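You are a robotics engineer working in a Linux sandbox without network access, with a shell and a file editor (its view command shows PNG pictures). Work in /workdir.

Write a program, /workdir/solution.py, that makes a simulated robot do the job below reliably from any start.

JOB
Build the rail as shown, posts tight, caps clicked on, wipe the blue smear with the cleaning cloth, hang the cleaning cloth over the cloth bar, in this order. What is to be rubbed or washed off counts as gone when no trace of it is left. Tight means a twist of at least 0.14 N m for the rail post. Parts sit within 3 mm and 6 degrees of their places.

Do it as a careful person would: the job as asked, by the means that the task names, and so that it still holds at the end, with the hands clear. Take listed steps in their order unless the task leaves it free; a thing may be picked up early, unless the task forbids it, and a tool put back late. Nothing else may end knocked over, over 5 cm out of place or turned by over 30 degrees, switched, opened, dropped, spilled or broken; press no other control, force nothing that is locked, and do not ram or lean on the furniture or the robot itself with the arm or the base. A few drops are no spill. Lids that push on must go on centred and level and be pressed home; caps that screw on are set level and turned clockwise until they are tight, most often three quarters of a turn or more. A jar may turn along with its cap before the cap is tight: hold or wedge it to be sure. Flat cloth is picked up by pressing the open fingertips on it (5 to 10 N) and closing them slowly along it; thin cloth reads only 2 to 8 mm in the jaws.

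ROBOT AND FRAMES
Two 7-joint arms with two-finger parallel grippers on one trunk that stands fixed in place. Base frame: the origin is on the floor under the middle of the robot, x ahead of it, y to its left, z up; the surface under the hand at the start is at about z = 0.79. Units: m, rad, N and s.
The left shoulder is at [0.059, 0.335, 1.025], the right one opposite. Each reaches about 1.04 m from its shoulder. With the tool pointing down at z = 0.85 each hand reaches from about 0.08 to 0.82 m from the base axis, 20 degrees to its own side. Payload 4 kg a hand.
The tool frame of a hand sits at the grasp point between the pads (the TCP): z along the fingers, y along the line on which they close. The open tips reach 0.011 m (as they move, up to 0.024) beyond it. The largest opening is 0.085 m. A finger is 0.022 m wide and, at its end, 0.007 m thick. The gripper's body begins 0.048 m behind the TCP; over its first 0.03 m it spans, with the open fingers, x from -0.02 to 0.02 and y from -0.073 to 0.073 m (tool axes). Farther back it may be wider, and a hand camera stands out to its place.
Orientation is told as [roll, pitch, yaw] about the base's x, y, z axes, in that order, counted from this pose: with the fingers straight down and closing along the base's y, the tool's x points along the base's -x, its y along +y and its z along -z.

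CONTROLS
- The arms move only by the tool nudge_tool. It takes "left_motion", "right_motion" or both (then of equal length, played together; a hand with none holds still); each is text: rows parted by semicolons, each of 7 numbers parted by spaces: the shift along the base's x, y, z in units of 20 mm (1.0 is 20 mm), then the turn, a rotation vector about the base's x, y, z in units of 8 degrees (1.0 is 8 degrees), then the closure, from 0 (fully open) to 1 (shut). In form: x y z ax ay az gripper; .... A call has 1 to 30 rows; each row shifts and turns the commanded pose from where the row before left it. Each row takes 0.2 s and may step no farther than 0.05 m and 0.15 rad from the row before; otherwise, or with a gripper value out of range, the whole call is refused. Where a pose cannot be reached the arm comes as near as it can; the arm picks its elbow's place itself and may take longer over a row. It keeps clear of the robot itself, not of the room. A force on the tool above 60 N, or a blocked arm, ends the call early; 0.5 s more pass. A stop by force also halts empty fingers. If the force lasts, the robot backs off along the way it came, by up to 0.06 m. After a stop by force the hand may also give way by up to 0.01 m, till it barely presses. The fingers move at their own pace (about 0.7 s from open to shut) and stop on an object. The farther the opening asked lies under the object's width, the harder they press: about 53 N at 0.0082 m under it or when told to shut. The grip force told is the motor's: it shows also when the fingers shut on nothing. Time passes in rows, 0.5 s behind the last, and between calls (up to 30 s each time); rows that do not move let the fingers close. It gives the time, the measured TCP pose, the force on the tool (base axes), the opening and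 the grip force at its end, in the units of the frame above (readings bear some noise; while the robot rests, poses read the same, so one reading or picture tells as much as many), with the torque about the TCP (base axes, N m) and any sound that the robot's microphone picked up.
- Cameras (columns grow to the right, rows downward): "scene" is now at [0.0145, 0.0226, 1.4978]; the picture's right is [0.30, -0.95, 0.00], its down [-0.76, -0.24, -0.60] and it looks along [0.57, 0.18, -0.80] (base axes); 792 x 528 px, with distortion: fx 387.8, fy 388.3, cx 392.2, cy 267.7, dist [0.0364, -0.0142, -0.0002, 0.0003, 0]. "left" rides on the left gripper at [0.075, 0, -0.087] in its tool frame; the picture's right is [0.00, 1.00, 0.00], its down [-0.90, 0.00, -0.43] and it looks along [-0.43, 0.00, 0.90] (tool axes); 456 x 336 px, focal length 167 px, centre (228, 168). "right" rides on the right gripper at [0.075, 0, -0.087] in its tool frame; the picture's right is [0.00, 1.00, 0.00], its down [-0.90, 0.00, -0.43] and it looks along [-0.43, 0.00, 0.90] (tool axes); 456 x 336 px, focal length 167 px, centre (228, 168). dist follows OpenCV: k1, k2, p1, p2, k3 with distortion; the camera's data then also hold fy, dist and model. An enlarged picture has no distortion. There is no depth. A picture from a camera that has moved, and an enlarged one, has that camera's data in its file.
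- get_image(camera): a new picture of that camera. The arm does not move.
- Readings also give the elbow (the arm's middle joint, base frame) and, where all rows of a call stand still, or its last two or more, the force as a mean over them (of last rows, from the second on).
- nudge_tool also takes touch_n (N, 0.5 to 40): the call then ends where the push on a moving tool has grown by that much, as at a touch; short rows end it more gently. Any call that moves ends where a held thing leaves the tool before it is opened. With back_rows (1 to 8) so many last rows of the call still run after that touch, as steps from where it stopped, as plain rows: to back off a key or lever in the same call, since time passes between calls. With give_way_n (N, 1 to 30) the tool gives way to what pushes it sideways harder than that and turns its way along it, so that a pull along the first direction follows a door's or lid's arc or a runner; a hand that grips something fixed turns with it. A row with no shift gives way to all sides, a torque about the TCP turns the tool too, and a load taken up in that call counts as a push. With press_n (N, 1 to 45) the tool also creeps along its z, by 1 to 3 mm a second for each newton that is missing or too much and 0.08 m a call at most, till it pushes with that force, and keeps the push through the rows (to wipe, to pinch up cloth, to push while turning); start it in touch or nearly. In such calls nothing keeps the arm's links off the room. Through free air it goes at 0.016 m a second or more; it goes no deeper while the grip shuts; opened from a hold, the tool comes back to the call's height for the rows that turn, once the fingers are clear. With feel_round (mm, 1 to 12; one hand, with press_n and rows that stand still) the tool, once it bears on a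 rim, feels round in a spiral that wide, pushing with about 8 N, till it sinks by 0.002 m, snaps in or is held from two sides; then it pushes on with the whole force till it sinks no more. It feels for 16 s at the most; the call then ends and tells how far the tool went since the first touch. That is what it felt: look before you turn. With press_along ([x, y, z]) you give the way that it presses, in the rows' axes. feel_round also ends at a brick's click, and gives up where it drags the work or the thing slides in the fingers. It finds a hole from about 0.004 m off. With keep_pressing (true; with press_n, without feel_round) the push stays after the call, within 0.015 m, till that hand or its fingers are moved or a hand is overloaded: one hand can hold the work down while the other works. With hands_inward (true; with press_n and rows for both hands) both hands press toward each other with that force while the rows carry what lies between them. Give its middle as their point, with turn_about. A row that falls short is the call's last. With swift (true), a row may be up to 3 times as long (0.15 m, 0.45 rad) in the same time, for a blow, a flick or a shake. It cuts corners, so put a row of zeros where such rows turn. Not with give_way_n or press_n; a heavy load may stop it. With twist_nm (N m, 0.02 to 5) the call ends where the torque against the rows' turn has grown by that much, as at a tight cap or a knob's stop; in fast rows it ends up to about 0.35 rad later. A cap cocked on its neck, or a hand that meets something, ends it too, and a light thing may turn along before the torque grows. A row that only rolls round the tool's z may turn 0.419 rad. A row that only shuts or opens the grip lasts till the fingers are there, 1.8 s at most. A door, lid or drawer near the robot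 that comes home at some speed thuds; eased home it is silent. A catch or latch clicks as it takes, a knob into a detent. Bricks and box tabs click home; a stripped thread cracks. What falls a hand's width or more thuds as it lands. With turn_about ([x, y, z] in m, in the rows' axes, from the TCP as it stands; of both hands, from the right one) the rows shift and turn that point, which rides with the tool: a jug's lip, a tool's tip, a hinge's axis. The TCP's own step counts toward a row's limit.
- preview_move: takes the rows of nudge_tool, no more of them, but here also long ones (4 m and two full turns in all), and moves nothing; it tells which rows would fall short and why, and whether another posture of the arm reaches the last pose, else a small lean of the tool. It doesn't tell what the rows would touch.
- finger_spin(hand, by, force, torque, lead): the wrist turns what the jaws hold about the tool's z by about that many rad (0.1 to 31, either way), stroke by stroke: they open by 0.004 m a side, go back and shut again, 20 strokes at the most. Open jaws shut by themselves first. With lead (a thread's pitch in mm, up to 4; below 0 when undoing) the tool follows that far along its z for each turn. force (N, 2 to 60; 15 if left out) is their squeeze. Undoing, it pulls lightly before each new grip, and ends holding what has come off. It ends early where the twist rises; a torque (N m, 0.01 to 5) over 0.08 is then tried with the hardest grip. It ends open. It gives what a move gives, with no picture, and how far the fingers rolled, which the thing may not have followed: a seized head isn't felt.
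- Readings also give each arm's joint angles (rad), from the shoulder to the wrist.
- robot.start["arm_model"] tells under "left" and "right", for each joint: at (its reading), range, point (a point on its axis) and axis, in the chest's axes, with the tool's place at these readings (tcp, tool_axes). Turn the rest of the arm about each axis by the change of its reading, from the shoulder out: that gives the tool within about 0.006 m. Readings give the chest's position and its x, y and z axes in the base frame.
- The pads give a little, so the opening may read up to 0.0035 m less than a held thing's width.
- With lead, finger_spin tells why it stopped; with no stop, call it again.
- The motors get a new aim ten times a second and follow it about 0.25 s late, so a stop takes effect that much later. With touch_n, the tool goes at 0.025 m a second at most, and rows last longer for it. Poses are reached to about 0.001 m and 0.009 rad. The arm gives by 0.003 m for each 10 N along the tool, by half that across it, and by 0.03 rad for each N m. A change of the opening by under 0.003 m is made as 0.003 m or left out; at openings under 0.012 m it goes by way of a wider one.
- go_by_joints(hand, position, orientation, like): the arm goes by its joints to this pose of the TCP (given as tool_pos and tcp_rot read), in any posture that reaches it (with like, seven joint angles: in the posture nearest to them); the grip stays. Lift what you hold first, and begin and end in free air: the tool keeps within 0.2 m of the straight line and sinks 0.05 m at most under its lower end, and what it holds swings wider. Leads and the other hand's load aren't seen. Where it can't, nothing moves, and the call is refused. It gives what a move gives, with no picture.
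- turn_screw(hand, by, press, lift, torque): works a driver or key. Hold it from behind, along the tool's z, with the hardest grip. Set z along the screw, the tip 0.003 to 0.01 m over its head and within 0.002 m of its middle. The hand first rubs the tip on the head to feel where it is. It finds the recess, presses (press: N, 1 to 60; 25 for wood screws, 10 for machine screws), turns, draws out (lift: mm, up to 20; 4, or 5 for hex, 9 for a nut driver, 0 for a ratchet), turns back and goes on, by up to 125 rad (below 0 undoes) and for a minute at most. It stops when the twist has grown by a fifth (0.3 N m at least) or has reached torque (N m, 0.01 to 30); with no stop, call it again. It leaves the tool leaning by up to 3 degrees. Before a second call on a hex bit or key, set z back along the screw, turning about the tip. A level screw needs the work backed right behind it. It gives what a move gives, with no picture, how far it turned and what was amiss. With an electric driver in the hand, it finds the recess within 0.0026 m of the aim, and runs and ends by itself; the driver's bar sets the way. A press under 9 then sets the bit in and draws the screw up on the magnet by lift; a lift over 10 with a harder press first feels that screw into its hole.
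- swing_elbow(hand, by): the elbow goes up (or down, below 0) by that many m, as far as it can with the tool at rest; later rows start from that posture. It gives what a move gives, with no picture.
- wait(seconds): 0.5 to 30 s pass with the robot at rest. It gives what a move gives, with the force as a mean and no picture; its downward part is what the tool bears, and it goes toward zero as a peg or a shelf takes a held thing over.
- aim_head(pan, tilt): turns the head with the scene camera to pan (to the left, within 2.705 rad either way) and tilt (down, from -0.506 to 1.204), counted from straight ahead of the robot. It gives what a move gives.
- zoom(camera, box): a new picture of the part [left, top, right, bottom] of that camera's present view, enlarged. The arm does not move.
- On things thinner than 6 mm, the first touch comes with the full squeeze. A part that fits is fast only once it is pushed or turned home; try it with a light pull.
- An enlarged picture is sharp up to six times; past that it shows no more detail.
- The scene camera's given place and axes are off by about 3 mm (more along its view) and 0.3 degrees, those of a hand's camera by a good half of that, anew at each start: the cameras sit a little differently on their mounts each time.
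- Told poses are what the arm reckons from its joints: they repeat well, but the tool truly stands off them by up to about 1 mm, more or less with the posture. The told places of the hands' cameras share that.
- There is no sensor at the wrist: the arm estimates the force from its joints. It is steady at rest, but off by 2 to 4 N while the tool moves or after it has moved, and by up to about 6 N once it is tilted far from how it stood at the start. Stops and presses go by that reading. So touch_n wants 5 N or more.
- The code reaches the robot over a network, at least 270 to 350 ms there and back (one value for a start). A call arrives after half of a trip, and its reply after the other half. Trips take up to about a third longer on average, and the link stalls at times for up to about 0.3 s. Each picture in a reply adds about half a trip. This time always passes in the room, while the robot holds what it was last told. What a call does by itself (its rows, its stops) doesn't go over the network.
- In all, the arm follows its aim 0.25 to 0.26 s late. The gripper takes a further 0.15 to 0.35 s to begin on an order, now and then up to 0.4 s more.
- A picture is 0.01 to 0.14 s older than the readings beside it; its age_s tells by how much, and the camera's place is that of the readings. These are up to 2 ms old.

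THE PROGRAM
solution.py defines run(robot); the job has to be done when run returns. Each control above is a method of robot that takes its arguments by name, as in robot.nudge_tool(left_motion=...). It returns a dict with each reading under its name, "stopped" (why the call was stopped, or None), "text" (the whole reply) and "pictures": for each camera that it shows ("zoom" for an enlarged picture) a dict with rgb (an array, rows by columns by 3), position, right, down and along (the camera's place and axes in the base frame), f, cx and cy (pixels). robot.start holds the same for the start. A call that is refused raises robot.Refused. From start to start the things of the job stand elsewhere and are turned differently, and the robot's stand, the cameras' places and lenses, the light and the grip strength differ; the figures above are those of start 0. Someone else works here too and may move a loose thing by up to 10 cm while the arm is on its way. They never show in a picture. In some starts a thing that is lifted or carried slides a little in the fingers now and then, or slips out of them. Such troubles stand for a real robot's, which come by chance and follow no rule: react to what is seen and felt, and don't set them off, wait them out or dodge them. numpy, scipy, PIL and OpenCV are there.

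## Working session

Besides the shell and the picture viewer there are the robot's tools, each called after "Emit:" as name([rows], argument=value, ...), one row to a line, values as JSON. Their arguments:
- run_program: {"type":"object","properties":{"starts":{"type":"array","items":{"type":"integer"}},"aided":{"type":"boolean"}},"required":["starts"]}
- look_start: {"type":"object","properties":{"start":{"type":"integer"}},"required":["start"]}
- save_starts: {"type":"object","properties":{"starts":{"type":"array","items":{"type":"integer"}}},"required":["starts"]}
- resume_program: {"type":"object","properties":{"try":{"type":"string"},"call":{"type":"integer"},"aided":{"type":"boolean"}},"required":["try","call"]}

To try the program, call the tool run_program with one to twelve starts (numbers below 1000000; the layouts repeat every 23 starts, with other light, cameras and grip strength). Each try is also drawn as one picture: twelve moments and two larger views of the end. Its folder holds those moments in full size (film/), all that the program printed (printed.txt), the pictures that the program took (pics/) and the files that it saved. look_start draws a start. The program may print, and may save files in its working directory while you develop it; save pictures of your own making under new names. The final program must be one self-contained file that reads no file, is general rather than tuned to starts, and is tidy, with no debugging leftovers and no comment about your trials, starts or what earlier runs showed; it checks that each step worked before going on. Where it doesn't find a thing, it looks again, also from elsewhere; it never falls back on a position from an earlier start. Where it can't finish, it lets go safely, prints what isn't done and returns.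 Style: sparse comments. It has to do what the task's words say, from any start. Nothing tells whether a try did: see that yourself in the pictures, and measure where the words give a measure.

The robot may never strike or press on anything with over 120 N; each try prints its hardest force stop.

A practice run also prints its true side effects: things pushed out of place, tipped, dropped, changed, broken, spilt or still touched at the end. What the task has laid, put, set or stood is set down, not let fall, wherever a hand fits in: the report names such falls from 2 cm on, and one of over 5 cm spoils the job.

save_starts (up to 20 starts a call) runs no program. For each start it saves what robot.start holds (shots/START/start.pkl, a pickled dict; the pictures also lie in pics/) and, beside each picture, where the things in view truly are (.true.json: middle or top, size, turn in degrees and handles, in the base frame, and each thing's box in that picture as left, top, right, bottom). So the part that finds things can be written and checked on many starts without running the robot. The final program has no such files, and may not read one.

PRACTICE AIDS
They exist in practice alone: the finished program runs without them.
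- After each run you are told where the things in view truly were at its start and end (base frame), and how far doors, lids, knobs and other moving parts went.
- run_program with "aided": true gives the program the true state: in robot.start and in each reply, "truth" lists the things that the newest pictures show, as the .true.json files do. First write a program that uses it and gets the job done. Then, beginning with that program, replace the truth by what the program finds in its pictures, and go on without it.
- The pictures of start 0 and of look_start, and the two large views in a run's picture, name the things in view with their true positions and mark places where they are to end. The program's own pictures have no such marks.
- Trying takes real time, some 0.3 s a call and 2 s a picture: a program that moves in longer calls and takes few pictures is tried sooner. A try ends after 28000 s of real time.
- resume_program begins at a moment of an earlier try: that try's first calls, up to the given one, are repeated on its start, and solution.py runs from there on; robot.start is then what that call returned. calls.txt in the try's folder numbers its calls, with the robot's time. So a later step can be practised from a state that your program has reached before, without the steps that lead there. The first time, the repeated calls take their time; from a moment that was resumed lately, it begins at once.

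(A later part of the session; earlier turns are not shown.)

```bash
cd /workdir && cat src/3_search.py src/4_robot.py src/5_planning.py
```

```text
# ---------------------------------------------------------------- searching the counter

CELL = 0.002
WORKTOP = ((0.16, 0.76), (-0.48, 0.8))
LYING = turn(np.pi / 2 * Y)


def plan_grid(area, z):
    xs, ys = (np.arange(low, high, CELL) for low, high in area)
    return np.stack(np.broadcast_arrays(xs[:, None], ys[None], z), -1)


def plan_view(view, grid, blockers=()):
    """The picture as seen from above on a level grid, and where it shows that grid."""
    seen = view.shows(grid[1::3, 1::3], blockers).astype(np.uint8)
    seen = cv2.resize(seen, grid.shape[1::-1], interpolation=cv2.INTER_NEAREST)
    return view.read(view.tone, grid), ndimage.binary_erosion(seen, iterations=2, border_value=1)


def edge_field(views, grid, blockers):
    """Direction of the edges on a grid as a doubled angle, largest on a clear edge."""
    total, count = np.zeros(grid.shape[:2], np.complex64), 0.2
    for view in views:
        image, seen = plan_view(view, grid, blockers)
        if seen.any():
            field = ((cv2.Scharr(image, -1, 0, 1) + 1j * cv2.Scharr(image, -1, 1, 0)) ** 2).sum(-1)
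            size = np.abs(field)
            total -= seen * field / (ndimage.maximum_filter(size, 3) + 16 * np.percentile(size[seen], 30) + 1)
        count = count + seen
    return ndimage.gaussian_filter((total / count).astype(np.complex64), 0.7)


def peaks(score, count):
    rows, columns = np.nonzero((score == ndimage.maximum_filter(score, 15)) & (score > 0))
    order = np.argsort(-score[rows, columns])[:count]
    return list(zip(rows[order], columns[order]))


def search(loops, z, views, count, blockers=(), turns=(-np.pi, 0), area=WORKTOP):
    """The level poses at height z at which the loops lie best on edges; each side of a loop counts the same."""
    size = max(np.linalg.norm(loop[:, :2], axis=1).max() for loop in loops)
    grid = plan_grid([(low - size, high + size) for low, high in area], z + loops[0][0, 2])
    field = edge_field(views, grid, blockers)
    padded = [fft.next_fast_len(n) for n in field.shape]
    spectrum = fft.fft2(field, padded)
    points, weights = [], []
    for loop in loops:
        corners = np.append(loop[:, 0] + 1j * loop[:, 1], loop[0, 0] + 1j * loop[0, 1]) / CELL
        at = np.linspace(0, len(loop), 960, endpoint=False)
        points.append(np.interp(at, np.arange(len(corners)), corners))
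        weights.append(np.exp(2j * np.angle(np.diff(corners)))[at.astype(int)])
    points, weights = np.concatenate(points), np.concatenate(weights)
    margin = int(size / CELL)
    inner = np.s_[margin:field.shape[0] - margin, margin:field.shape[1] - margin]
    best, best_angle = np.zeros((2,) + field[inner].shape)
    for angle in np.arange(turns[0], turns[1] + 1e-6, 2 * CELL / size):
        template, placed = np.zeros(padded, np.complex64), np.round(points * np.exp(1j * angle))
        np.add.at(template, (placed.real.astype(int), placed.imag.astype(int)), weights * np.exp(2j * angle))
        score = fft.ifft2(spectrum * fft.fft2(template).conj()).real[inner] / len(weights)
        best_angle[score > best] = angle
        best = np.maximum(best, score)
    return [frame(at_height(grid[inner][k], z), turn(best_angle[k] * Z)) for k in peaks(best, count)]


def standing_posts(views, count, blockers):
    """Places from which two upright edges rise, a post's width apart, to a round top."""
    top = COUNTER + BOARD_THICK / 2 + POST_BODY
    grid = plan_grid(WORKTOP, top)
    places, total = grid[..., 0] + 1j * grid[..., 1], 0
    for view in views:
        field = edge_field([view], grid, blockers)
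        field, nadir = np.dstack([field.real, field.imag]), view.eye[0] + 1j * view.eye[1]
        outward = np.exp(1j * np.angle(places - nadir))
        samples = [(places + POST_RADIUS * way, 1j * way) for way in np.exp(2j * np.pi * np.arange(12) / 12)]
        for z, side in itertools.product(np.linspace(COUNTER + 0.02, top, 8), (-1j, 1j)):
            shrink = (view.eye[2] - top) / (view.eye[2] - z)
            samples.append((nadir + (places + side * outward * POST_RADIUS - nadir) * shrink, outward))
        for place, way in samples:
            cell = (place - places[0, 0]) / CELL
            found = lookup(field, np.dstack([cell.imag, cell.real]))
            total = total + ((found[..., 0] - 1j * found[..., 1]) * way ** 2).real
    return [frame(grid[k] - POST_BODY * Z) for k in peaks(total, count)]


def dark_spots(views, count, blockers):
    """Places where something of a cap's size is darker than what surrounds it."""
    grid = plan_grid(WORKTOP, COUNTER + 0.013)
    total, seen_by = 0, 1.0
    for view in views:
        image, seen = plan_view(view, grid, blockers)
        light = np.log(image.mean(-1))
        soft = cv2.GaussianBlur(light, (0, 0), 1.5)
        ring = np.sort([np.roll(soft, np.round(p[:2] / CELL).astype(int), (0, 1)) for p in circle(0.024, count=12)], 0)
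        total = total + seen * np.clip(ring[1] - cv2.GaussianBlur(light, (0, 0), 3), -0.1, 0.3)
        seen_by = seen_by + seen
    return [frame(grid[k]) for k in peaks(cv2.GaussianBlur(total / seen_by, (0, 0), 1.5) - 0.02, count)]


def guesses(shape, views, blockers):
    """Poses at which the views may show a thing of this shape."""
    rest = COUNTER + BOARD_THICK
    if shape is CAP:
        return dark_spots(views, 14, blockers)
    if shape is POST:
        body, pin = rectangle(POST_BODY, 2 * POST_RADIUS, 0), rectangle(POST_LENGTH - POST_BODY, 2 * PIN_RADIUS, 0)
        loops = [body + POST_BODY / 2 * X] * 3 + [pin + (POST_BODY + POST_LENGTH) / 2 * X]
        lying = search(loops, rest + POST_RADIUS, views, 8, blockers, (-np.pi, np.pi))
        return standing_posts(views, 5, blockers) + [pose @ frame(axes=LYING) for pose in lying]
    if shape is BAR:
        eyes = [loop for loop, side in BAR.rims if side > 0]
        return [pose for z in (rest + 0.016, rest + 0.003)
                for pose in search(eyes + [rectangle(0.352, 2 * BAR_RADIUS, 0)], z, views, 3, blockers)]
    if shape is TRAY:
        return search([rectangle(0.26, TRAY_WIDTH, TRAY_HEIGHT)], rest, views, 5, blockers)
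    return search([loop for loop, _ in shape.rims[:2]], COUNTER, views, 4, blockers)


def recognise(shape, guess, views, blockers=()):
    """The best fit of a loose thing near a rough pose; a cap is tried every way up."""
    if shape is not CAP:
        about = frame(apply(guess, shape.middle), guess[:3, :3])
        tilt = {BAR: (0.2, 0.02, 0.02), TRAY: (0.05, 0.02, 0.02), POST: (0.03, 0.03, 0)}[shape]
        return fit(shape, guess, views, (0.004, 0.004, 0.004) + tilt, about, blockers)
    tilts = [0 * X] + [tilt * level(k * np.pi / 3) for tilt in (0.6, 1.4) for k in range(6)]
    starts = [frame(guess[:3, 3], turn(tilt)) for tilt in tilts]
    rough = max((fit(CAP, pose, views, (0.004, 0.004, 0.004, 0.25, 0.25, 0), pose, blockers) for pose in starts),
                key=lambda found: found.evidence).pose
    ends = [fit(CAP, pose, views, (0.001, 0.001, 0.001, 0.08, 0.08, 0), pose, blockers)
            for pose in (rough, rough @ frame(axes=turn(np.pi * X)))]
    return max(ends, key=lambda end: fit(CAP_HOLE, end.pose, views, (0.0005,) * 3 + (0,) * 3, None, blockers).evidence)


# ---------------------------------------------------------------- the robot

class Setback(Exception):
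    """A step did not go as planned and has to be taken up afresh."""


def attitude(facing, lean=0.0):
    """Tool axes with the camera's side turned to `facing`, and the wrist leaning away from that side."""
    return turn(facing * Z) @ turn(-lean * Y) @ np.diag([1.0, -1.0, -1.0])


def bearing_from(side, point):
    return heading(np.asarray(point) - SHOULDER[side])


def posture(side, pose):
    """Stretch, forearm twist, wrist bend and tool roll of the elbow-up arm at a tool pose."""
    reach = apply(pose, -WRIST * Z) - SHOULDER[side]
    stretch, along = np.linalg.norm(reach), unit(reach)
    elbow_axis = unit(np.cross(Z, along))
    cosine = np.clip((UPPER_ARM ** 2 + stretch ** 2 - FOREARM ** 2) / (2 * UPPER_ARM * stretch), -1, 1)
    forearm = unit(reach - UPPER_ARM * (cosine * along + np.sqrt(1 - cosine ** 2) * np.cross(along, elbow_axis)))
    hinge = unit(np.cross(forearm, pose[:3, 2]))
    roll = np.arctan2(pose[:3, 0] @ hinge, -pose[:3, 1] @ hinge)
    return stretch, angle_between(hinge, elbow_axis), angle_between(forearm, pose[:3, 2]), roll


def strain(side, pose):
    """0 where the arm is at ease, 1 where one of its joints comes near its limit."""
    stretch, twist, bend, roll = posture(side, pose)
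    return max(0.0, (stretch - 0.62) / 0.095, (0.36 - stretch) / 0.09, (twist - 1.2) / 0.9, (bend - 1.6) / 0.35,
               (0.7 - bend) / 0.45, (abs(roll) - 1.7) / 1.15) ** 2


def route(side, waypoints, step, first_roll=None):
    """Poses along the waypoints, turning the way that keeps the last joint inside its range."""
    keys = []
    for pose in waypoints:
        tilt = swing(-Z, pose[:3, 2])
        roll = posture(side, pose)[3] if keys or first_roll is None else first_roll
        about = bearing_from(side, apply(pose, -WRIST * Z)) + roll
        keys.append(np.array([*pose[:3, 3], *tilt, about + wrap(heading(turn(-tilt) @ pose[:3, 0]) - about)]))
    poses = waypoints[:1]
    for a, b in zip(keys, keys[1:]):
        count = int(max(np.linalg.norm((b - a)[:3]) / step, np.linalg.norm((b - a)[3:]) / 0.12)) + 1
        poses += [frame(key[:3], turn(key[3:6]) @ attitude(key[6])) for key in np.linspace(a, b, count + 1)[1:]]
    return poses


class Hand:
    def __init__(self, rig, side):
        self.rig, self.side = rig, side
        self.closure = 0.0
        self.part = self.hold = None

    def reading(self, name):
        return np.asarray(self.rig.state[f"{self.side}_{name}"], float)

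    @property
    def pose(self):
        axes = Rotation.from_euler("xyz", self.reading("tcp_rot")).as_matrix() @ TOOL_DOWN
        return frame(self.reading("tool_pos"), axes)

    @property
    def opening(self):
        return float(np.clip(self.reading("width"), 0, FULL_OPENING))

    def solids(self):
        tool, elbow, shoulder = self.pose, self.reading("elbow"), SHOULDER[self.side]
        arm = [rod(shoulder - 0.3 * Z, shoulder + 0.05 * Z, 0.06), rod(elbow, apply(tool, -WRIST * Z), 0.055),
               rod(shoulder, elbow + 0.05 * unit(elbow - shoulder), 0.07)]
        return arm + [s.moved(tool) for s in finger_solids(self.opening) + hand_solids(self.opening)]

    def upright(self, position, roll=0.0, lean=0.0):
        return frame(position, attitude(bearing_from(self.side, position) + roll, lean))

    def route(self, waypoints, step):
        roll = self.reading("joint angles")[6] * (-1 if self.side == "left" else 1)
        return route(self.side, [self.pose] + list(waypoints), step, roll)

    def nudge(self, steps, **options):
        """Play (shift, turn) steps; tells whether they ended at the touch asked for."""
        for k in range(0, len(steps), 30):
            rows = [[*np.divide(shift, 0.02), *np.degrees(twist) / 8, self.closure] for shift, twist in steps[k:k + 30]]
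            motion = "; ".join(" ".join(f"{value:.5f}" for value in row) for row in rows)
            stopped = self.rig.call("nudge_tool", **{f"{self.side}_motion": motion}, **options)["stopped"]
            if stopped and "as was asked" in stopped:
                return True
            if stopped:
                raise Setback(stopped)
        return False

    def follow(self, *waypoints, step=0.03, **options):
        poses = self.route(waypoints, step)
        steps = [(b[:3, 3] - a[:3, 3], rotvec(b[:3, :3] @ a[:3, :3].T)) for a, b in zip(poses, poses[1:])]
        return self.nudge(steps, **options)

    def move(self, *waypoints, step=0.03):
        self.follow(*waypoints, step=step)
        for allowed in (0.003, 0.008):
            miss = inverse(self.pose) @ waypoints[-1]
            if np.linalg.norm(miss[:3, 3]) + 0.1 * np.linalg.norm(rotvec(miss[:3, :3])) < allowed:
                return
            self.follow(waypoints[-1], step=0.01)
        raise Setback(f"the {self.side} hand did not get where it was sent")

    def shift(self, by, step=0.01, **options):
        count = int(np.linalg.norm(by) / step) + 1
        return self.nudge([(np.divide(by, count), 0 * Z)] * count, **options)

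    def stand(self, rows=1, **options):
        self.nudge([(0 * Z, 0 * Z)] * rows, **options)

    def settle(self, goal, points=(0 * Z,)):
        """Trim the pose till the given points of the tool stand over the places that the goal gives them."""
        for allowed in np.linspace(0.0003, 0.0006, 7):
            miss = apply(goal, points) - apply(self.pose, points)
            twist = rotvec(goal[:3, :3] @ self.pose[:3, :3].T)
            if np.abs(miss * (1, 1, 0.3)).max() < allowed and np.linalg.norm(twist) < 0.015:
                return
            if len(points) == 1 and np.linalg.norm(twist) < 0.01:
                twist = 0 * Z
            lever = self.pose[:3, :3] @ np.mean(points, 0)
            self.nudge([(0.7 * (miss.mean(0) - np.cross(twist, lever)), 0.7 * twist)])

    def open_to(self, opening):
        closure = float(np.clip(1 - opening / FULL_OPENING, 0, 1))
        if closure != self.closure:
            self.closure = closure
            self.stand()


class Rig:
    """The robot: its latest readings, its hands and its cameras."""

    def __init__(self, robot):
        self.robot, self.state, self.snaps = robot, dict(robot.start), 0
        self.hands = {side: Hand(self, side) for side in SHOULDER}
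        self.lenses, self.mounts, self.corrections = {}, {}, {}
        for camera in ("scene", "left", "right"):
            self.corrections[camera] = np.eye(4)
            self.learn(camera)

    def call(self, name, **arguments):
        try:
            reply = getattr(self.robot, name)(**arguments)
        except self.robot.Refused as refusal:
            raise Setback(f"{name} was refused: {refusal}") from None
        self.state.update(reply)
        self.snaps += any("heard" in line and ("snap" in line or "click" in line) for line in reply["text"].split("\n"))
        return reply

    def carrier(self, camera):
        return self.hands[camera].pose if camera in self.hands else np.eye(4)

    def learn(self, camera):
        self.lenses[camera] = View(self.call("get_image", camera=camera)["pictures"][camera], np.eye(4), ())
        self.mounts[camera] = inverse(self.carrier(camera)) @ self.lenses[camera].told

    def aim_head(self, pan, tilt):
        self.call("aim_head", pan=pan, tilt=tilt)
        self.learn("scene")

    def look(self, camera, point, radius):
        """A list with an enlarged view of the space round a point, or an empty one where the camera can't see it."""
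        lens, pose = self.lenses[camera], self.carrier(camera) @ self.mounts[camera]
        blockers = [solid for hand in self.hands.values() for solid in hand.solids()]
        local = apply(inverse(pose), point)
        if local[2] < 0.03:
            return []
        size = np.array(lens.rgb.shape[1::-1], float)
        centre = lens.centre + lens.f * local[:2] / local[2]
        if (centre < 0).any() or (centre > size).any():
            return []
        half = size * np.clip(lens.f[1] * radius * np.linalg.norm(local) / local[2] ** 2 / size[1], 1 / 12, 1 / 2)
        centre = np.clip(centre, half, size - half)
        corners = np.clip([centre - half, centre + half], 0, size).ravel().tolist()
        return [View(self.call("zoom", camera=camera, box=corners)["pictures"]["zoom"], self.corrections[camera], blockers)]

    def watch(self, camera, shape, pose):
        return [view for point, radius in shape.sights for view in self.look(camera, apply(pose, point), radius)]


# ---------------------------------------------------------------- planning

@dataclass
class Handling:
    width: float        # between the pads
    squeeze: float      # the opening to ask for
    axis: np.ndarray    # the jaws close across it
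    spots: list         # (point, cost) of the places to grip
    depth: float        # how far the tips reach past the spot
    play: tuple         # how far it may shift and turn in the jaws, in tool axes
    mouths: list        # the points that have to meet its seat
    entry: float        # how far it slides onto the seat


HANDLING = {
    TRAY: Handling(TRAY_WIDTH, TRAY_WIDTH - 0.004, X, [((x, 0, 0.014), 25 * abs(x)) for x in np.linspace(-0.09, 0.09, 7)],
                   0.0055, (0.003, 0.0005, 0.002, 0.01, 0.03, 0.005), [-0.13 * X, 0.13 * X], FOOT_THICK - RECESS_FLOOR),
    POST: Handling(2 * POST_RADIUS, 0.0, Z, [(0.16 * Z, 0.0), (0.135 * Z, 0.1)],
                   0.01, (0.002, 0.0005, 0.003, 0.005, 0.03, 0.005), [0 * Z], 0.009),
    BAR: Handling(2 * BAR_RADIUS, 0.0, X, [(x * X, 60 * abs(x)) for x in np.linspace(-0.04, 0.04, 5)],
                  0.012, (0.003, 0.0005, 0.002, 0.05, 0.02, 0.004), [(x, 0, -0.006) for x in STUDS], 0.023),
    CAP: Handling(2 * CAP_RADIUS, 0.0, Z, [(0 * Z, 0.0)],
                  0.0055, (0.002, 0.0005, 0.002, 0.02, 0.08, 0.02), [-CAP_HEIGHT / 2 * Z], 0.009),
}
LEANS = (0.0, 0.2, 0.4, 0.6, 0.8, 0.95, -0.3, -0.55)
FACINGS = np.arange(24) * np.pi / 12
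JAW_PLAY = 0.016
LOOK_HEIGHT = 1.09


def clearance(obstacles, points):
    middle = (points.min(0) + points.max(0)) / 2
    reach = np.linalg.norm(points.max(0) - middle) + 0.03
    return min([0.03] + [s.distance(points).min() for s in obstacles if s.distance(middle) < reach])


def crowding(obstacles, pose, opening):
    """A cost for how little the hand may be off sideways before it meets something."""
    points = apply(pose, hand_points(round(opening, 3)))
    gap = clearance(obstacles, points)
    if gap > 0.01 or gap < 0.0012:
        return 0.0 if gap > 0.01 else np.inf
    for slack, cost in ((0.009, 0.0), (0.004, 0.7), (0.0015, 2.0)):
        if all(clearance(obstacles, points + slack * way) > 0.0012 for way in (X, -X, Y, -Y)):
            return cost
    return np.inf


def cheapest(options, extra, enough=np.inf):
    """The (cost, option) with the least cost once the extra, which is slow to work out, is added."""
    best = (np.inf, None)
    for cost, option in sorted(options, key=lambda pair: pair[0]):
        if cost >= best[0] or enough <= 0:
            break
        cost += extra(option)
        enough -= cost < np.inf
        if cost < best[0]:
            best = (cost, option)
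    return best


def effort(side, *poses):
    """A cost for working at these tool poses; infinite where the arm can't."""
    worst = max(strain(side, pose) for pose in poses)
    return np.inf if worst > 1 else 1.5 * worst + 0.1 * abs(posture(side, poses[0])[3])


def lean_of(pose):
    return angle_between(pose[:3, 2], -Z)


def tilt_of(pose):
    return angle_between(pose[:3, 2], Z)


def backed_off(shape, grip):
    return shifted(grip, -grip[:3, 2] * (0.07 if shape is POST else 0.05))


def grips(shape, pose):
    """(cost, tool pose) for closing the jaws level across a part."""
    how = HANDLING[shape]
    axis = pose[:3, :3] @ how.axis
    if abs(axis[2]) > 0.99:
        facings = [(facing, 0.0) for facing in FACINGS]
    else:
        skews = (0.0, -0.3, 0.3) if shape is CAP else (0.0,)
        facings = [(heading(axis) + half + skew, 3 * abs(skew)) for half in (0, np.pi) for skew in skews]
    for (facing, skew_cost), lean, (spot, spot_cost), share in itertools.product(facings, LEANS, how.spots, (1, 0.65, 0.3)):
        axes = attitude(facing, lean)
        position = apply(pose, spot) + axes[:, 2] * (share * how.depth - tip_reach(how.width))
        yield skew_cost + spot_cost + abs(lean) + 3 * (1 - share), frame(position, axes)


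def twins(shape, pose):
    """The poses in which a part looks the same."""
    if shape is BAR:
        return [pose @ frame(axes=turn(np.pi * axis)) for axis in (0 * X, X, Y, Z)]
    return [pose @ frame(axes=turn(angle * Z)) for angle in ((0, np.pi) if shape is TRAY else FACINGS)]


def nearest_twin(shape, pose, like):
    if shape in (POST, CAP):
        return frame(pose[:3, 3], turn(swing(like[:3, 2], pose[:3, 2])) @ like[:3, :3])
    return max(twins(shape, pose), key=lambda twin: np.trace(twin[:3, :3].T @ like[:3, :3]))


def centred(shape, hold):
    """A part's pose in the tool once the jaws have centred it and laid its axis along the pads."""
    axis, pads = hold[:3, :3] @ HANDLING[shape].axis, frame(0.012 * Z)
    hold = pads @ frame(axes=turn(swing(axis, axis * (1, 0, 1)))) @ inverse(pads) @ hold
    return shifted(hold, -apply(hold, shape.middle)[1] * Y)


def plan_release(side, shape, grip, hold, goals, obstacles):
    """The (cost, tool pose) that best brings a part, held so in the tool, to one of the (cost, pose) goals."""
    options, roll = [], posture(side, grip)[3]
    for cost, goal in goals:
        release = goal @ inverse(hold)
        if release[2, 2] < 0.1:
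            cost += effort(side, release, shifted(release, 0.045 * Z)) + 0.15 * abs(posture(side, release)[3] - roll)
            options.append((cost, release))
    return cheapest(options, lambda release: crowding(obstacles, release, HANDLING[shape].width + JAW_PLAY))


def plan_grip(side, shape, pose, goals_for, obstacles):
    """The (cost, tool pose) of the best grip on a part; goals_for tells where it may go in a given hold."""
    width = HANDLING[shape].width

    def extra(grip):
        cost, hold = crowding(obstacles, grip, width + JAW_PLAY), inverse(grip) @ pose
        if cost == np.inf or clearance(shape.at(hold), hand_points(round(width + JAW_PLAY, 3))) < 0.002:
            return np.inf
        cost += crowding(obstacles, grip, width) + crowding(obstacles, backed_off(shape, grip), width + JAW_PLAY)
        return cost + plan_release(side, shape, grip, hold, goals_for(hold), obstacles)[0]

    return cheapest([(cost + effort(side, grip, backed_off(shape, grip)), grip) for cost, grip in grips(shape, pose)],
                    extra, enough=25)


def plan_route(hand, goal, obstacles, is_over_counter):
    """Waypoints that take a hand to a goal clear of the obstacles; a part is carried low, over the counter."""
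    start, body = hand.pose, hand_points(round(hand.opening, 2))
    if hand.part:
        body = np.vstack([body] + [solid.surface(0.008) for solid in hand.part.shape.at(hand.hold)])
    ends = [(pose[:3, 3], clearance(obstacles, apply(pose, body))) for pose in (start, goal)]
    most_strain = max(1.15, strain(hand.side, start) + 0.1)

    def raised(pose, z):
        return shifted(pose, max(z - pose[2, 3], 0) * Z)

    def cost(waypoints):
        path = np.array([pose[:3, 3] for pose in [start] + waypoints])
        legs = np.diff(path, axis=0)
        total = np.linalg.norm(legs, axis=1).sum() + 0.01 * len(waypoints)
        if hand.part:
            total += 25 * np.linalg.norm(legs[:, :2], axis=1) @ (path[:-1, 2] + legs[:, 2] / 2 - path[:, 2].min())
            total += sum(not is_over_counter(point) for point in path)
        return total

    def blocked(waypoints, margin):
        poses = hand.route(waypoints, 0.015)
        for k in np.argsort(np.arange(len(poses)) * 0.618 % 1):
            needed = min([margin] + [gap - 0.003 + 0.2 * apart(poses[k][:3, 3], end) for end, gap in ends])
            if clearance(obstacles, apply(poses[k], body)) < needed or strain(hand.side, poses[k]) > most_strain:
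                return np.inf
        return 0.0

    options = [[goal]]
    for z in min(start[2, 3], goal[2, 3]) + np.array([0, 0.025, 0.06, 0.12, 0.18, 0.24, 0.3]):
        options.append([raised(start, z), raised(goal, z), goal])
        for radius, way in itertools.product((0.06, 0.11, 0.18), FACINGS[::3]):
            via = frame(at_height(goal[:3, 3] + radius * level(way), z), goal[:3, :3])
            options.append([raised(start, z), via, raised(via, goal[2, 3]), raised(goal, z), goal])
            options.append([raised(start, z), shifted(raised(start, z), radius * level(way)), raised(goal, z), goal])
    options = [(cost(waypoints), waypoints) for waypoints in options]
    for margin in (0.016, 0.004):
        waypoints = cheapest(options, lambda option: blocked(option, margin))[1]
        if waypoints:
            return waypoints
    raise Setback(f"the {hand.side} hand finds no free way")
```

```bash
cd /workdir && cat src/6_place.py
```

```text
# ---------------------------------------------------------------- the workplace and what is known of it

SURE = 0.4
ON_THE_COUNTER = (0.004, 0.004, 0, 0, 0, 0.02)
CAMERA_DOUBT = np.array([0.002] * 3 + [0.004] * 3)


class Part:
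    """A part of the rail: its seat on the foot, where it was last seen, and how far it is fitted."""

    def __init__(self, shape, seat):
        self.shape, self.seat = shape, frame(seat)
        self.pose = None
        self.seated = self.fast = False


class Workplace:
    def __init__(self, rig):
        self.rig, self.hand = rig, rig.hands["left"]
        self.foot = self.board = self.basin = None
        bar_z = FOOT_THICK + POST_BODY + BAR_RADIUS
        self.posts = [Part(POST, (-x, 0, FOOT_THICK)) for x in STUDS]
        self.bar = Part(BAR, bar_z * Z)
        caps = [Part(CAP, (-x, 0, bar_z + BAR_RADIUS + CAP_HEIGHT / 2)) for x in STUDS]
        self.parts = [Part(TRAY, RECESS_FLOOR * Z)] + self.posts + [self.bar] + caps

    # ---- the model

    def things(self, *but):
        """Solids of the foot and of the parts, in a hand or not."""
        solids = FOOT.at(self.foot)
        for part in self.parts:
            if part not in but and part.pose is not None:
                solids += part.shape.at(self.hand.pose @ self.hand.hold if part is self.hand.part else part.pose)
        return solids

    def obstacles(self, *but):
        if self.basin is None:
            return []
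        fixed = [s.moved(self.basin) for s in FURNITURE] + [s.moved(self.board) for s in BOARD_FITTINGS]
        return fixed + BOARD.at(self.board) + self.things(*but)

    def is_over_counter(self, point, margin=0.04):
        top, basin = (s.moved(self.basin) for s in FURNITURE[:2])
        return top.distance(at_height(point, 0.65)) < -margin and basin.distance(at_height(point, COUNTER)) > margin / 4

    def set_foot(self, pose):
        for part in self.parts:
            if part.seated:
                part.pose = pose @ inverse(self.foot) @ part.pose
        self.foot = pose

    # ---- moving about

    def home(self, hand):
        return hand.upright(SHOULDER[hand.side] * (1, 0.95, 1) + (0.36, 0, 0.105))

    def travel(self, goal):
        hand = self.hand
        other = [solid for other in self.rig.hands.values() if other is not hand for solid in other.solids()]
        hand.move(*plan_route(hand, goal, self.obstacles(hand.part) + other, self.is_over_counter))
        if abs(np.cross(unit(apply(goal, -WRIST * Z) - SHOULDER[hand.side]), Z) @ (hand.reading("elbow") - SHOULDER[hand.side])) > 0.12:
            self.rig.call("swing_elbow", hand=hand.side, by=0.3)

    def park(self):
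        """Take the working hand out of the way of the other one and of the head's view."""
        hand = self.hand
        if hand.pose[2, 3] < 1.3:
            self.travel(self.home(hand))
            if hand.side == "right":
                hand.move(hand.upright(SHOULDER["right"] + (0.42, 0.015, 0.53), lean=1.3))

    def use(self, side):
        if side != self.hand.side:
            self.park()
            self.hand = self.rig.hands[side]
        if self.hand.pose[2, 3] > 1.3:
            self.hand.move(self.home(self.hand))
        return self.hand

    def use_for(self, point):
        """Go on with the working hand if it stands upright over this point with ease, else with the better one."""
        strains = {side: strain(side, hand.upright(point)) for side, hand in self.rig.hands.items()}
        return self.use(self.hand.side if strains[self.hand.side] < 0.3 else min(strains, key=strains.get))

    def get_ready(self):
        """Bring both arms into the elbow-up posture, with the wrists in the middle of their range."""
        for side in ("right", "left"):
            hand = self.hand = self.rig.hands[side]
            home = self.home(hand)
            hand.shift(max(home[2, 3] - hand.pose[2, 3], 0) * Z, step=0.03)
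            self.rig.call("go_by_joints", hand=side, position=home[:3, 3].tolist(), like=[0, 0.2, 0, 1.5, 0, 1.5, 0],
                          orientation=Rotation.from_matrix(home[:3, :3] @ TOOL_DOWN).as_euler("xyz").tolist())
            self.park()

    # ---- looking

    def wide_view(self):
        camera = self.rig.mounts["scene"]
        return self.rig.look("scene", apply(camera, Z), 2.0)

    def find_flat(self, shape, views, **where):
        for guess in search([loop for loop, _ in shape.rims], COUNTER, views, 3, **where):
            found = fit(shape, guess, self.rig.watch("scene", shape, guess), ON_THE_COUNTER)
            if found.quality > SURE:
                return found.pose
        raise Setback(f"the {shape.name} is not to be seen")

    def survey(self):
        """Find the foot, the board and the basin, and true up the three cameras on them."""
        views = self.wide_view()
        self.foot = self.find_flat(FOOT, views)
        self.board = self.find_flat(BOARD, views, blockers=[slab(0.43, 0.11, 0, 0.02).moved(self.foot)])
        self.basin = search([BASIN_OUTLINE], COUNTER, views, 1, turns=(-0.1, 0.1), area=((0.55, 1.1), (-0.5, 0.3)))[0]
        for post, peg in zip(self.posts, PEGS):
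            post.pose = self.board @ frame(at_height(peg, BOARD_THICK))
        for side in ("right", "left"):
            hand, views = self.use(side), []
            for z, roll in ((1.03, -0.6), (0.92, -1.7), (0.92, 0.0), (0.92, 1.7), (1.03, 0.9)):
                self.travel(hand.upright(at_height(apply(self.foot, -0.05 * np.sign(SHOULDER[side][1]) * X), z), roll))
                views += [view for x in (-0.09, 0.09) for view in self.rig.look(side, apply(self.foot, x * X), 0.11)]
            (foot,), quality = fit_camera([(FOOT, self.foot)], views, CAMERA_DOUBT, loose=True)
            if quality < 0.55:
                self.rig.corrections[side][:] = np.eye(4)
                raise Setback(f"the {side} camera's views of the foot don't agree")
            self.foot = foot
        self.park()
        self.board = fit(BOARD, self.board, self.rig.watch("left", BOARD, self.board), ON_THE_COUNTER).pose
        known = [(FOOT, self.foot), (BOARD, self.board)]
        fit_camera(known, [view for thing in known for view in self.rig.watch("scene", *thing)], 2 * CAMERA_DOUBT)

    def viewpoint(self, target, views, blockers):
        """A pose from which the working hand's camera sees a point from a new side."""
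        hand, options = self.hand, []
        offsets = [0 * X] + [radius * level(way) for radius in (0.08, 0.16, 0.24) for way in FACINGS[::2]]
        for offset, roll in itertools.product(offsets, (0.0, -0.8, 0.8, -1.6, 1.6)):
            pose = hand.upright(at_height(target + offset, LOOK_HEIGHT), roll)
            camera = pose @ self.rig.mounts[hand.side]
            right, down, depth = apply(inverse(camera), target)
            if abs(right) < 0.8 * depth and -0.7 * depth < down < 0.15 * depth:
                news = min([0.75] + [angle_between(camera[:3, 3] - target, view.eye - target) for view in views])
                way = apart(pose[:3, 3], hand.pose[:3, 3]) + 0.1 * angle_between(pose[:3, 0], hand.pose[:3, 0])
                options.append((effort(hand.side, pose) + way + 2 * depth - 2.5 * news, pose))

        def extra(pose):
            eye = (pose @ self.rig.mounts[hand.side])[:3, 3]
            hidden = any(solid.hides(eye, target, 0.008) for solid in blockers if solid.distance(target) > 0.02)
            return 3.0 * hidden + crowding(obstacles, pose, FULL_OPENING)

        obstacles = self.obstacles()
        pose = cheapest(options, extra)[1]
        if pose is None:
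            raise Setback("there is no place to look from")
        return pose

    def inspect(self, part, guess):
        """Look at a guessed pose from several sides, and take the part to be there if its shape fits."""
        shape, blockers = part.shape, self.things(part)
        middle = apply(guess, shape.middle)
        if apart(middle, SHOULDER[self.hand.side]) > 0.65:
            self.use_for(at_height(middle, LOOK_HEIGHT))
        views = self.rig.watch("scene", shape, guess)
        for _ in range(2):
            self.travel(self.viewpoint(middle, views, self.obstacles(part)))
            views += self.rig.watch(self.hand.side, shape, guess)
        found = recognise(shape, guess, views, blockers)
        if found.quality > SURE:
            part.pose = found.pose
        return found.quality > SURE

    def overview(self):
        rig, side = self.rig, self.hand.side
        below = apply(self.hand.pose, (0.02, 0, 0.3))
        views = [view for y in (-0.1, 0.42) for view in rig.look("scene", (self.basin[0, 3] - 0.33, y, COUNTER), 0.26)]
        return views + [view for y in (-0.13, 0.13) for view in rig.look(side, below + y * self.hand.pose[:3, 1], 0.18)]

    def candidates(self, part, views):
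        """Guesses for a part that lie over the counter, apart from the known things, and fit fairly well."""
        known, found = self.things(part), []
        for guess in guesses(part.shape, views, known):
            middle = apply(guess, part.shape.middle)
            if self.is_over_counter(middle, -0.012) and clearance(known, middle[None]) > 0.003:
                spread = (0.004, 0.004, 0.004) + ((0.3, 0.3, 0) if part.shape is CAP else (0.02, 0.02, 0.02))
                rough = fit(part.shape, guess, views, spread, blockers=known)
                if rough.quality > 0.6 * SURE:
                    found.append(rough)
        return sorted(found, key=lambda rough: -rough.quality) if part.shape is CAP else found

    def locate(self, part):
        """Measure a loose part where it was last seen; if it is gone, search from one place after another."""
        if part.pose is not None and self.inspect(part, part.pose):
            return
        part.pose, tried = None, []
        for spot in (self.board[:3, 3], apply(self.board, 0.25 * X), self.foot[:3, 3], apply(self.board, -0.12 * X)):
            hand = self.use_for(at_height(spot, 1.1))
            self.travel(hand.upright(at_height(spot, 1.1)))
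            for rough in self.candidates(part, self.overview())[:4]:
                if all(np.abs(rough.pose - pose)[:3, 3].max() > 0.008 for pose in tried):
                    tried.append(rough.pose)
                    if self.inspect(part, rough.pose):
                        return
        raise Setback(f"the {part.shape.name} is not to be found")

    def take_stock(self):
        views = self.overview()
        for part in self.parts:
            if part.pose is None:
                part.pose = next((rough.pose for rough in self.candidates(part, views)), None)

    def rail_shape(self):
        shape = FOOT
        for post in self.posts:
            if post.fast:
                shape = shape.joined(POST, post.seat)
        return shape

    def rail_blockers(self):
        return self.things(*(post for post in self.posts if post.fast))[len(FOOT.solids):]

    def track_rail(self, near, views=()):
        """Measure the rail with the working hand's camera, round a point of it; find it again if it was moved."""
        below = at_height(near, COUNTER + FOOT_THICK)
        views = list(views) + self.rig.look(self.hand.side, below, 0.08 if apart(near, self.foot[:3, 3]) > 0.1 else 0.2)
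        found = fit(self.rail_shape(), self.foot, views, (0.003, 0.003, 0, 0, 0, 0.012), frame(below), self.rail_blockers())
        if found.quality < SURE:
            self.set_foot(self.find_flat(FOOT, self.wide_view()))
            raise Setback("the rail is not where it was")
        self.set_foot(found.pose)

    def measure_hold(self):
        """Measure the part in the working hand, and its seat on the rail."""
        hand, shape = self.hand, self.hand.part.shape
        held, pads = hand.pose @ hand.hold, hand.pose @ frame(0.012 * Z)
        views = self.rig.watch(hand.side, shape, held) or self.rig.look(hand.side, apply(pads, 0.04 * X), 0.06)
        self.track_rail((self.foot @ hand.part.seat)[:3, 3], views if shape is CAP else ())
        if shape is not CAP:
            from_head = self.rig.watch("scene", shape, held)
            if shape is BAR:
                fit_camera([(self.rail_shape(), self.foot)], from_head + self.rig.watch("scene", FOOT, self.foot),
                           CAMERA_DOUBT / 2)
            views += from_head
        for doubt in (1, 3):
            spread = np.multiply(HANDLING[shape].play, (doubt, 1, doubt, 1, doubt, 1))
            found = fit(shape, held, views, spread, pads, self.things(hand.part))
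            if found.quality > SURE:
                hand.hold = inverse(hand.pose) @ found.pose
                return
        raise Setback(f"the {shape.name} is not seen well in the hand")
```

```bash
cd /workdir && cat src/7_build.py src/9_main.py; cat off.py
```

```text
# ---------------------------------------------------------------- building the rail

TOUCH = 6.0
POST_TORQUE = 0.25


class Builder:
    def __init__(self, place):
        self.place, self.rig = place, place.rig

    def entry_pose(self, part):
        """Where a part comes to rest before it is screwed or pressed home."""
        return shifted(self.place.foot @ part.seat, {POST: THREAD_LENGTH, CAP: 0.002}.get(part.shape, 0.0) * Z)

    def seats(self, part):
        return [(0.0, pose) for pose in twins(part.shape, self.entry_pose(part))]

    def cap_rests(self, hold):
        """Poses on the board from which a cap so held settles top up, or failing that stays on its side."""
        in_hand = np.arctan2(hold[0, 2], -hold[2, 2])
        leans = [(lean, 3 * abs(in_hand - lean)) for lean in np.clip(in_hand, (-0.4, -0.6), (0.8, 0.95))
                 if abs(in_hand - lean) < 0.7]
        if not leans:
            leans = [(in_hand - np.sign(in_hand) * np.pi / 2, 4.0)]
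        rests = []
        for (lean, cost), x, facing in itertools.product(set(leans), (-0.05, 0.0, 0.04), FACINGS[::2]):
            axes = attitude(facing, lean)
            lowest = min((apply(hold, CAP.corners) @ axes[2]).min(),
                         min((s.corners() @ axes[2]).min() for s in finger_solids(2 * CAP_RADIUS)) - 0.0015)
            rests.append((cost, frame(apply(self.place.board, (x, 0, BOARD_THICK - lowest)), axes) @ hold))
        return rests

    def pick(self, part, goals_for):
        place, shape, how = self.place, part.shape, HANDLING[part.shape]
        for side in ("left", "right"):
            grip = plan_grip(side, shape, part.pose, goals_for, place.obstacles(part))[1]
            if grip is not None:
                break
        else:
            raise Setback(f"no hand can get a grip on the {shape.name}")
        hand, hold = place.use(side), inverse(grip) @ part.pose
        hand.open_to(how.width + JAW_PLAY)
        place.travel(backed_off(shape, grip))
        views = self.rig.watch(side, shape, part.pose) or self.rig.look(side, apply(grip, 0.04 * X), 0.06)
        if shape in (TRAY, BAR):
            views += self.rig.watch("scene", shape, part.pose)
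        found = fit(shape, part.pose, views, (0.002, 0.002, 0.0003, 0, 0, 0.005), blockers=place.things(part))
        if found.quality < 0.8 * SURE or np.abs(found.pose - part.pose)[:3, 3].max() > 0.004:
            raise Setback(f"the {shape.name} is not where it was")
        grip = found.pose @ inverse(hold)
        if hand.follow(backed_off(shape, grip), grip, step=0.005, touch_n=TOUCH + 3):
            raise Setback(f"the fingers met something on their way to the {shape.name}")
        hand.settle(grip)
        hand.open_to(how.squeeze)
        if abs(hand.opening - how.width) > 0.0035 or hand.reading("grasp_force") < 5:
            raise Setback(f"the jaws did not close on the {shape.name}")
        hand.part, hand.hold = part, centred(shape, inverse(hand.pose) @ found.pose)
        hand.shift(0.035 * Z, step=0.007)

    def bring_over(self, goals, height):
        hand = self.place.hand
        release = plan_release(hand.side, hand.part.shape, hand.pose, hand.hold, goals, self.place.obstacles(hand.part))[1]
        if release is None:
            raise Setback(f"the {hand.part.shape.name} can't be set down as it is held")
        self.place.travel(shifted(release, height * Z))

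    def let_go(self):
        hand = self.place.hand
        part, hand.part = hand.part, None
        part.pose = hand.pose @ hand.hold
        hand.open_to(HANDLING[part.shape].width + JAW_PLAY)
        hand.move(backed_off(part.shape, hand.pose), step=0.012)

    def set_down(self, goals):
        self.bring_over(goals, 0.03)
        self.place.hand.shift(-0.033 * Z, step=0.002, touch_n=TOUCH)
        self.let_go()

    def misfit(self, lift=0.0):
        """The tool pose that seats the held part, lifted so far, and how far the part's mouths are from there."""
        hand = self.place.hand
        seat = nearest_twin(hand.part.shape, self.entry_pose(hand.part), hand.pose @ hand.hold)
        goal, mouths = shifted(seat, lift * Z) @ inverse(hand.hold), apply(hand.hold, HANDLING[hand.part.shape].mouths)
        return goal, apply(hand.pose, mouths) - apply(goal, mouths)

    def insert(self, part):
        hand, how = self.place.hand, HANDLING[part.shape]
        self.bring_over(self.seats(part), how.entry + 0.022)
        for _ in range(4):
            self.place.measure_hold()
            hover, miss = self.misfit(how.entry + 0.005)
            if np.abs(miss).max() > 0.04 or strain(hand.side, hover) > 1.2:
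                raise Setback(f"the {part.shape.name} is far from its seat")
            hand.move(shifted(hover, max(miss[:, 2].min(), 0) * Z), hover, step=0.008)
            if np.abs(miss).max() < 0.003:
                break
        hand.settle(hover, apply(hand.hold, how.mouths))
        snaps = self.rig.snaps
        hand.shift(-(how.entry + 0.011) * Z, step=0.001, touch_n=TOUCH)
        self.place.measure_hold()
        miss = self.misfit()[1]
        if miss[:, 2].max() > min(0.55 * how.entry, 0.006) or np.abs(miss[:, :2]).max() > 0.004:
            raise Setback(f"the {part.shape.name} did not slide onto its seat")
        self.let_go()
        part.seated, part.fast = True, part.shape in (TRAY, BAR) or (part.shape is CAP and self.rig.snaps > snaps)

    def come_over(self, part, z, opening):
        """Bring an upright hand over a seated part, check the part, and give the pose on its axis at this height."""
        place = self.place
        hand = place.use_for(at_height(part.pose[:3, 3], z + 0.06))
        hand.open_to(FULL_OPENING / 2)
        place.travel(hand.upright(at_height(part.pose[:3, 3], max(z + 0.03, 1.05))))
        self.height_over_seat(part)
        hand.open_to(opening)
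        return frame(at_height((place.foot @ part.seat)[:3, 3], z), hand.upright(hand.pose[:3, 3])[:3, :3])

    def height_over_seat(self, part):
        place = self.place
        views = self.rig.watch(place.hand.side, part.shape, part.pose)
        place.track_rail(part.pose[:3, 3])
        seat = place.foot @ part.seat
        found = fit(part.shape, frame(at_height(seat[:3, 3], part.pose[2, 3])),
                    views + self.rig.watch("scene", part.shape, part.pose), (0.001, 0.001, 0.003, 0.01, 0.01, 0),
                    seat, place.things(part))
        if found.quality < 0.8 * SURE:
            part.seated = False
            raise Setback(f"the {part.shape.name} is not on its seat")
        part.pose = found.pose
        return found.pose[2, 3] - seat[2, 3]

    def tighten(self, post):
        opening = 2 * POST_RADIUS + JAW_PLAY
        grip = self.come_over(post, post.pose[2, 3] + POST_BODY - 0.009, opening)
        hand = self.place.hand
        if hand.follow(frame(at_height(grip[:3, 3], hand.pose[2, 3]), grip[:3, :3]), grip, step=0.005, touch_n=TOUCH + 3):
            raise Setback("the fingers met something on their way to the rail post")
        hand.settle(grip)
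        stopped = None
        for _ in range(4):
            stopped = stopped or self.rig.call("finger_spin", hand=hand.side, by=31, force=20, torque=POST_TORQUE,
                                               lead=THREAD_PITCH)["stopped"]
        hand.stand()
        above = at_height(grip[:3, 3], 1.05)
        hand.move(frame(above, hand.pose[:3, :3]), hand.upright(above), step=0.015)
        if self.height_over_seat(post) > THREAD_LENGTH / 2 or "torque asked" not in (stopped or ""):
            raise Setback("the rail post is not screwed home")
        post.fast = True

    def click(self, cap):
        hover = self.come_over(cap, cap.pose[2, 3] + CAP_HEIGHT / 2 + tip_reach(0) + 0.006, 0.0)
        hand, snaps = self.place.hand, self.rig.snaps
        hand.move(hover, step=0.01)
        hand.settle(hover)
        hand.shift(-0.014 * Z, step=0.002, touch_n=TOUCH)
        for force in (30, 45):
            if self.rig.snaps == snaps:
                hand.stand(10, press_n=force)
        hand.move(shifted(hover, 0.03 * Z), step=0.01)
        if self.height_over_seat(cap) > 0.001 and self.rig.snaps == snaps:
            raise Setback("the end cap did not click")
        cap.fast = True

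    def advance(self, part):
        """Do the next thing that this part needs."""
        if part.seated:
            (self.tighten if part.shape is POST else self.click)(part)
        elif self.place.hand.part:
            self.insert(part)
        else:
            self.place.locate(part)
            if part.shape is CAP and tilt_of(part.pose) > 0.13:
                self.pick(part, self.cap_rests)
                self.set_down(self.cap_rests(self.place.hand.hold))
            else:
                if part.shape is CAP:
                    part.pose = frame(part.pose[:3, 3])
                self.pick(part, lambda hold: self.seats(part))

    def recover(self):
        """After a setback, get the hand clear and find out whether it still holds its part."""
        hand = self.place.hand
        if hand.part and abs(hand.opening - HANDLING[hand.part.shape].width) > 0.0035:
            hand.part.pose, hand.part = None, None
            self.rig.call("wait", seconds=2)
        if hand.part:
            hand.shift(0.03 * Z)
        else:
            hand.open_to(hand.opening + JAW_PLAY)
            hand.shift(-0.04 * hand.pose[:3, 2] * (hand.pose[2, 3] < 1.05))

    def build(self):
        for part in self.place.parts:
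            persist(lambda: self.advance(part), lambda: part.fast, self.recover, tries=16)


# ---------------------------------------------------------------- the job

def persist(step, is_done, recover, tries):
    """Repeat a step till it is done, recovering from setbacks; raise the last of them if it never is."""
    last = Setback("it took too many tries")
    for _ in range(tries):
        if is_done():
            return
        try:
            step()
        except Setback as setback:
            last = setback
            with suppress(Setback):
                recover()
    if not is_done():
        raise last


def run(robot):
    place = Workplace(Rig(robot))
    place.get_ready()
    place.survey()
    place.take_stock()
    Builder(place).build()
    place.park()
import pickle,glob,time
for f in sorted(glob.glob('/workdir/src/[1-9]*.py')): exec(compile(open(f).read(),f,'exec'))
np.set_printoptions(precision=4,suppress=True,linewidth=170)
def load(s):
    D,st=pickle.load(open(f'/workdir/runs/014_start{s}/data.pkl','rb'))
    cor={'left':np.eye(4),'scene':np.eye(4)}; V={}
    for tag,cam,q,state in D: V.setdefault(tag,[]).append(View(q,cor[cam],robot_solids(state,'left')+robot_solids(state,'right')))
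    T={}
    for t in st['truth']:
        if 'yaw' in t:
            c=np.array(t['centre'])
            if t['name'] not in('cloth bar','end cap'): c[2]=t['foot_top_z'][0]
            T.setdefault(t['name'],[]).append(frame(c,turn(np.radians(t['yaw'])*Z)))
    return V,T,cor
def draw(view,items,k=1):
    im=cv2.resize((255*(view.rgb/255)**0.7).astype('u1'),None,fx=k,fy=k,interpolation=cv2.INTER_CUBIC)
    for shape,pose in items:
        for u,v in (view.project(outline(shape,pose,view)[0])+0.5)*k: cv2.circle(im,(int(u),int(v)),0 if k==1 else 1,(255,0,0),-1)
    return im
def save(ims,cols,f='/tmp/m.png'):
    H=max(i.shape[0] for i in ims);W=max(i.shape[1] for i in ims); M=np.zeros((H*((len(ims)-1)//cols+1),W*cols,3),'u1')
    for k,i in enumerate(ims): M[k//cols*H:k//cols*H+i.shape[0],k%cols*W:k%cols*W+i.shape[1]]=i if i.ndim==3 else i[...,None]
    cv2.imwrite(f,M[...,::-1])
def ps(p): return f"{np.round(p[:3,3]*1000,1)} yaw {np.degrees(heading(p[:3,0])):.2f} tilt {np.degrees(angle_between(p[:3,2],Z)):.1f}"
def fits(run,who=None,name=None,idx=None):
    VS,FS=pickle.load(open(f'/workdir/runs/{run}/fits.pkl','rb'))
    for i,f in enumerate(FS):
        if (who and f['who'] not in who) or (name and f['shape'] not in name) or (idx is not None and i not in idx): continue
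        vs=[]
        for n,cor in f['views']:
            png,told,ff,c,bl=VS[n]
            vs.append(View(dict(rgb=cv2.imdecode(png,1),position=told[:3,3],right=told[:3,0],down=told[:3,1],along=told[:3,2],f=ff[0],fy=ff[1],cx=c[0]+.5,cy=c[1]+.5),cor,[Solid(*b) for b in bl]))
        g=dict(f,i=i,run=run,views=vs,blockers=[Solid(*b) for b in f['blockers']])
        S={s.name:s for s in (FOOT,TRAY,POST,BAR,CAP,BOARD,CAP_HOLE)}[f['shape']]
        if S is FOOT:
            for x in (STUD_X,-STUD_X)[:(f['nsolids']-3)//2]: S=S.joined(POST,frame((x,0,FOOT_THICK)))
        g['S']=S; yield g
def show(f,pose=None,S=None):
    return [cv2.resize(draw(v,[(S or f['S'],f['out'] if pose is None else pose)],2 if v.rgb.shape[1]<500 else 1.15),(456,336),interpolation=cv2.INTER_AREA) for v in f['views']]
```

View /workdir/start0/pics/000_scene.png

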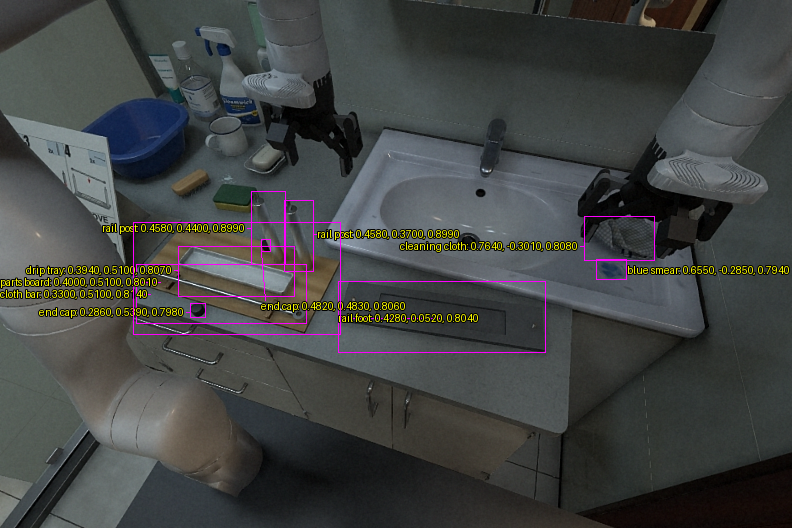

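```bash
cd /workdir && ls runs | tr '\n' ' '; ls runs/015_start0 runs/015_start0/film; tail -5 runs/015_start0/calls.txt; cat runs/015_start0/printed.txt | tail -30; cat shots/0/pics/*scene*.true.json 2>/dev/null | head -c 3000; ls shots/0 shots/0/*
```

```text
003_start5 004_start5 005_start5 006_start5 007_start5 008_start5 009_start5 010_start5 011_start0 011_start1 011_start2 012_start0 012_start1 012_start2 012_start3 013_start0 013_start1 014_start1 014_start11 014_start14 014_start18 014_start4 015_start0 015_start4 runs/015_start0:
calls.txt
film
film.png
fits.pkl
log.txt
pics
printed.txt
solution.py

runs/015_start0/film:
00_0s.png
01_26s.png
02_51s.png
03_86s.png
04_112s.png
05_142s.png
06_176s.png
07_218s.png
08_334s.png
09_528s.png
10_686s.png
11_836s.png
400 832.0 s nudge_tool
401 832.4 s zoom
402 832.9 s zoom
403 833.5 s zoom
404 835.5 s nudge_tool
{"time_s": 0.0, "things": [{"name": "rail foot", "centre": [0.428, 0.052, 0.804], "size": [0.412, 0.096, 0.028], "yaw": -82.0, "tilt": 0, "foot_top_z": [0.79, 0.818], "box": [338, 281, 545, 352]}, {"name": "cloth bar", "centre": [0.33, 0.51, 0.814], "size": [0.395, 0.023, 0.012], "yaw": -90.0, "tilt": 0, "foot_top_z": [0.808, 0.82], "box": [136, 264, 306, 323]}, {"name": "drip tray", "centre": [0.394, 0.51, 0.807], "size": [0.26, 0.054, 0.018], "yaw": -90.0, "tilt": 0, "foot_top_z": [0.798, 0.816], "box": [178, 246, 294, 296]}, {"name": "rail post", "centre": [0.458, 0.44, 0.899], "size": [0.025, 0.025, 0.203], "yaw": -90.0, "tilt": 0, "foot_top_z": [0.798, 1.001], "box": [251, 191, 285, 264]}, {"name": "end cap", "centre": [0.482, 0.483, 0.806], "size": [0.025, 0.025, 0.017], "yaw": -96.0, "tilt": 0, "foot_top_z": [0.798, 0.815], "box": [261, 239, 270, 251]}, {"name": "rail post", "centre": [0.458, 0.37, 0.899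], "size": [0.025, 0.025, 0.203], "yaw": -90.0, "tilt": 0, "foot_top_z": [0.798, 1.001], "box": [284, 200, 313, 271]}, {"name": "end cap", "centre": [0.286, 0.539, 0.798], "size": [0.025, 0.025, 0.017], "yaw": 90.0, "tilt": 0, "foot_top_z": [0.79, 0.807], "box": [190, 303, 205, 317]}, {"name": "cleaning cloth", "centre": [0.764, -0.301, 0.808], "corners": [[0.819, -0.366, 0.802], [0.822, -0.229, 0.81], [0.758, -0.227, 0.813], [0.709, -0.367, 0.806]], "top_z": 0.848, "own_corners": [[0.797, -0.313, 0.801], [0.784, -0.337, 0.812], [0.721, -0.325, 0.81], [0.714, -0.312, 0.798]], "lies_open": 0.15, "box": [584, 216, 654, 260]}, {"name": "blue smear", "centre": [0.655, -0.285, 0.794], "size": [0.065, 0.045, 0.001], "yaw": -90.0, "tilt": 0, "foot_top_z": [0.794, 0.795], "box": [596, 259, 626, 279]}, {"name": "parts board", "centre": [0.4, 0.51, 0.801], "size": [0.41, 0.19, 0.022], "yaw": -90.0, "tilt": 0, "foot_top_z": [0.79, 0.812], "box": [133, 222, 340, 334]}]}shots/0/start.pkl

shots/0:
pics
start.pkl

shots/0/pics:
000_left.json
000_left.png
000_left.true.json
000_right.json
000_right.png
000_right.true.json
000_scene.json
000_scene.png
000_scene.true.json
```

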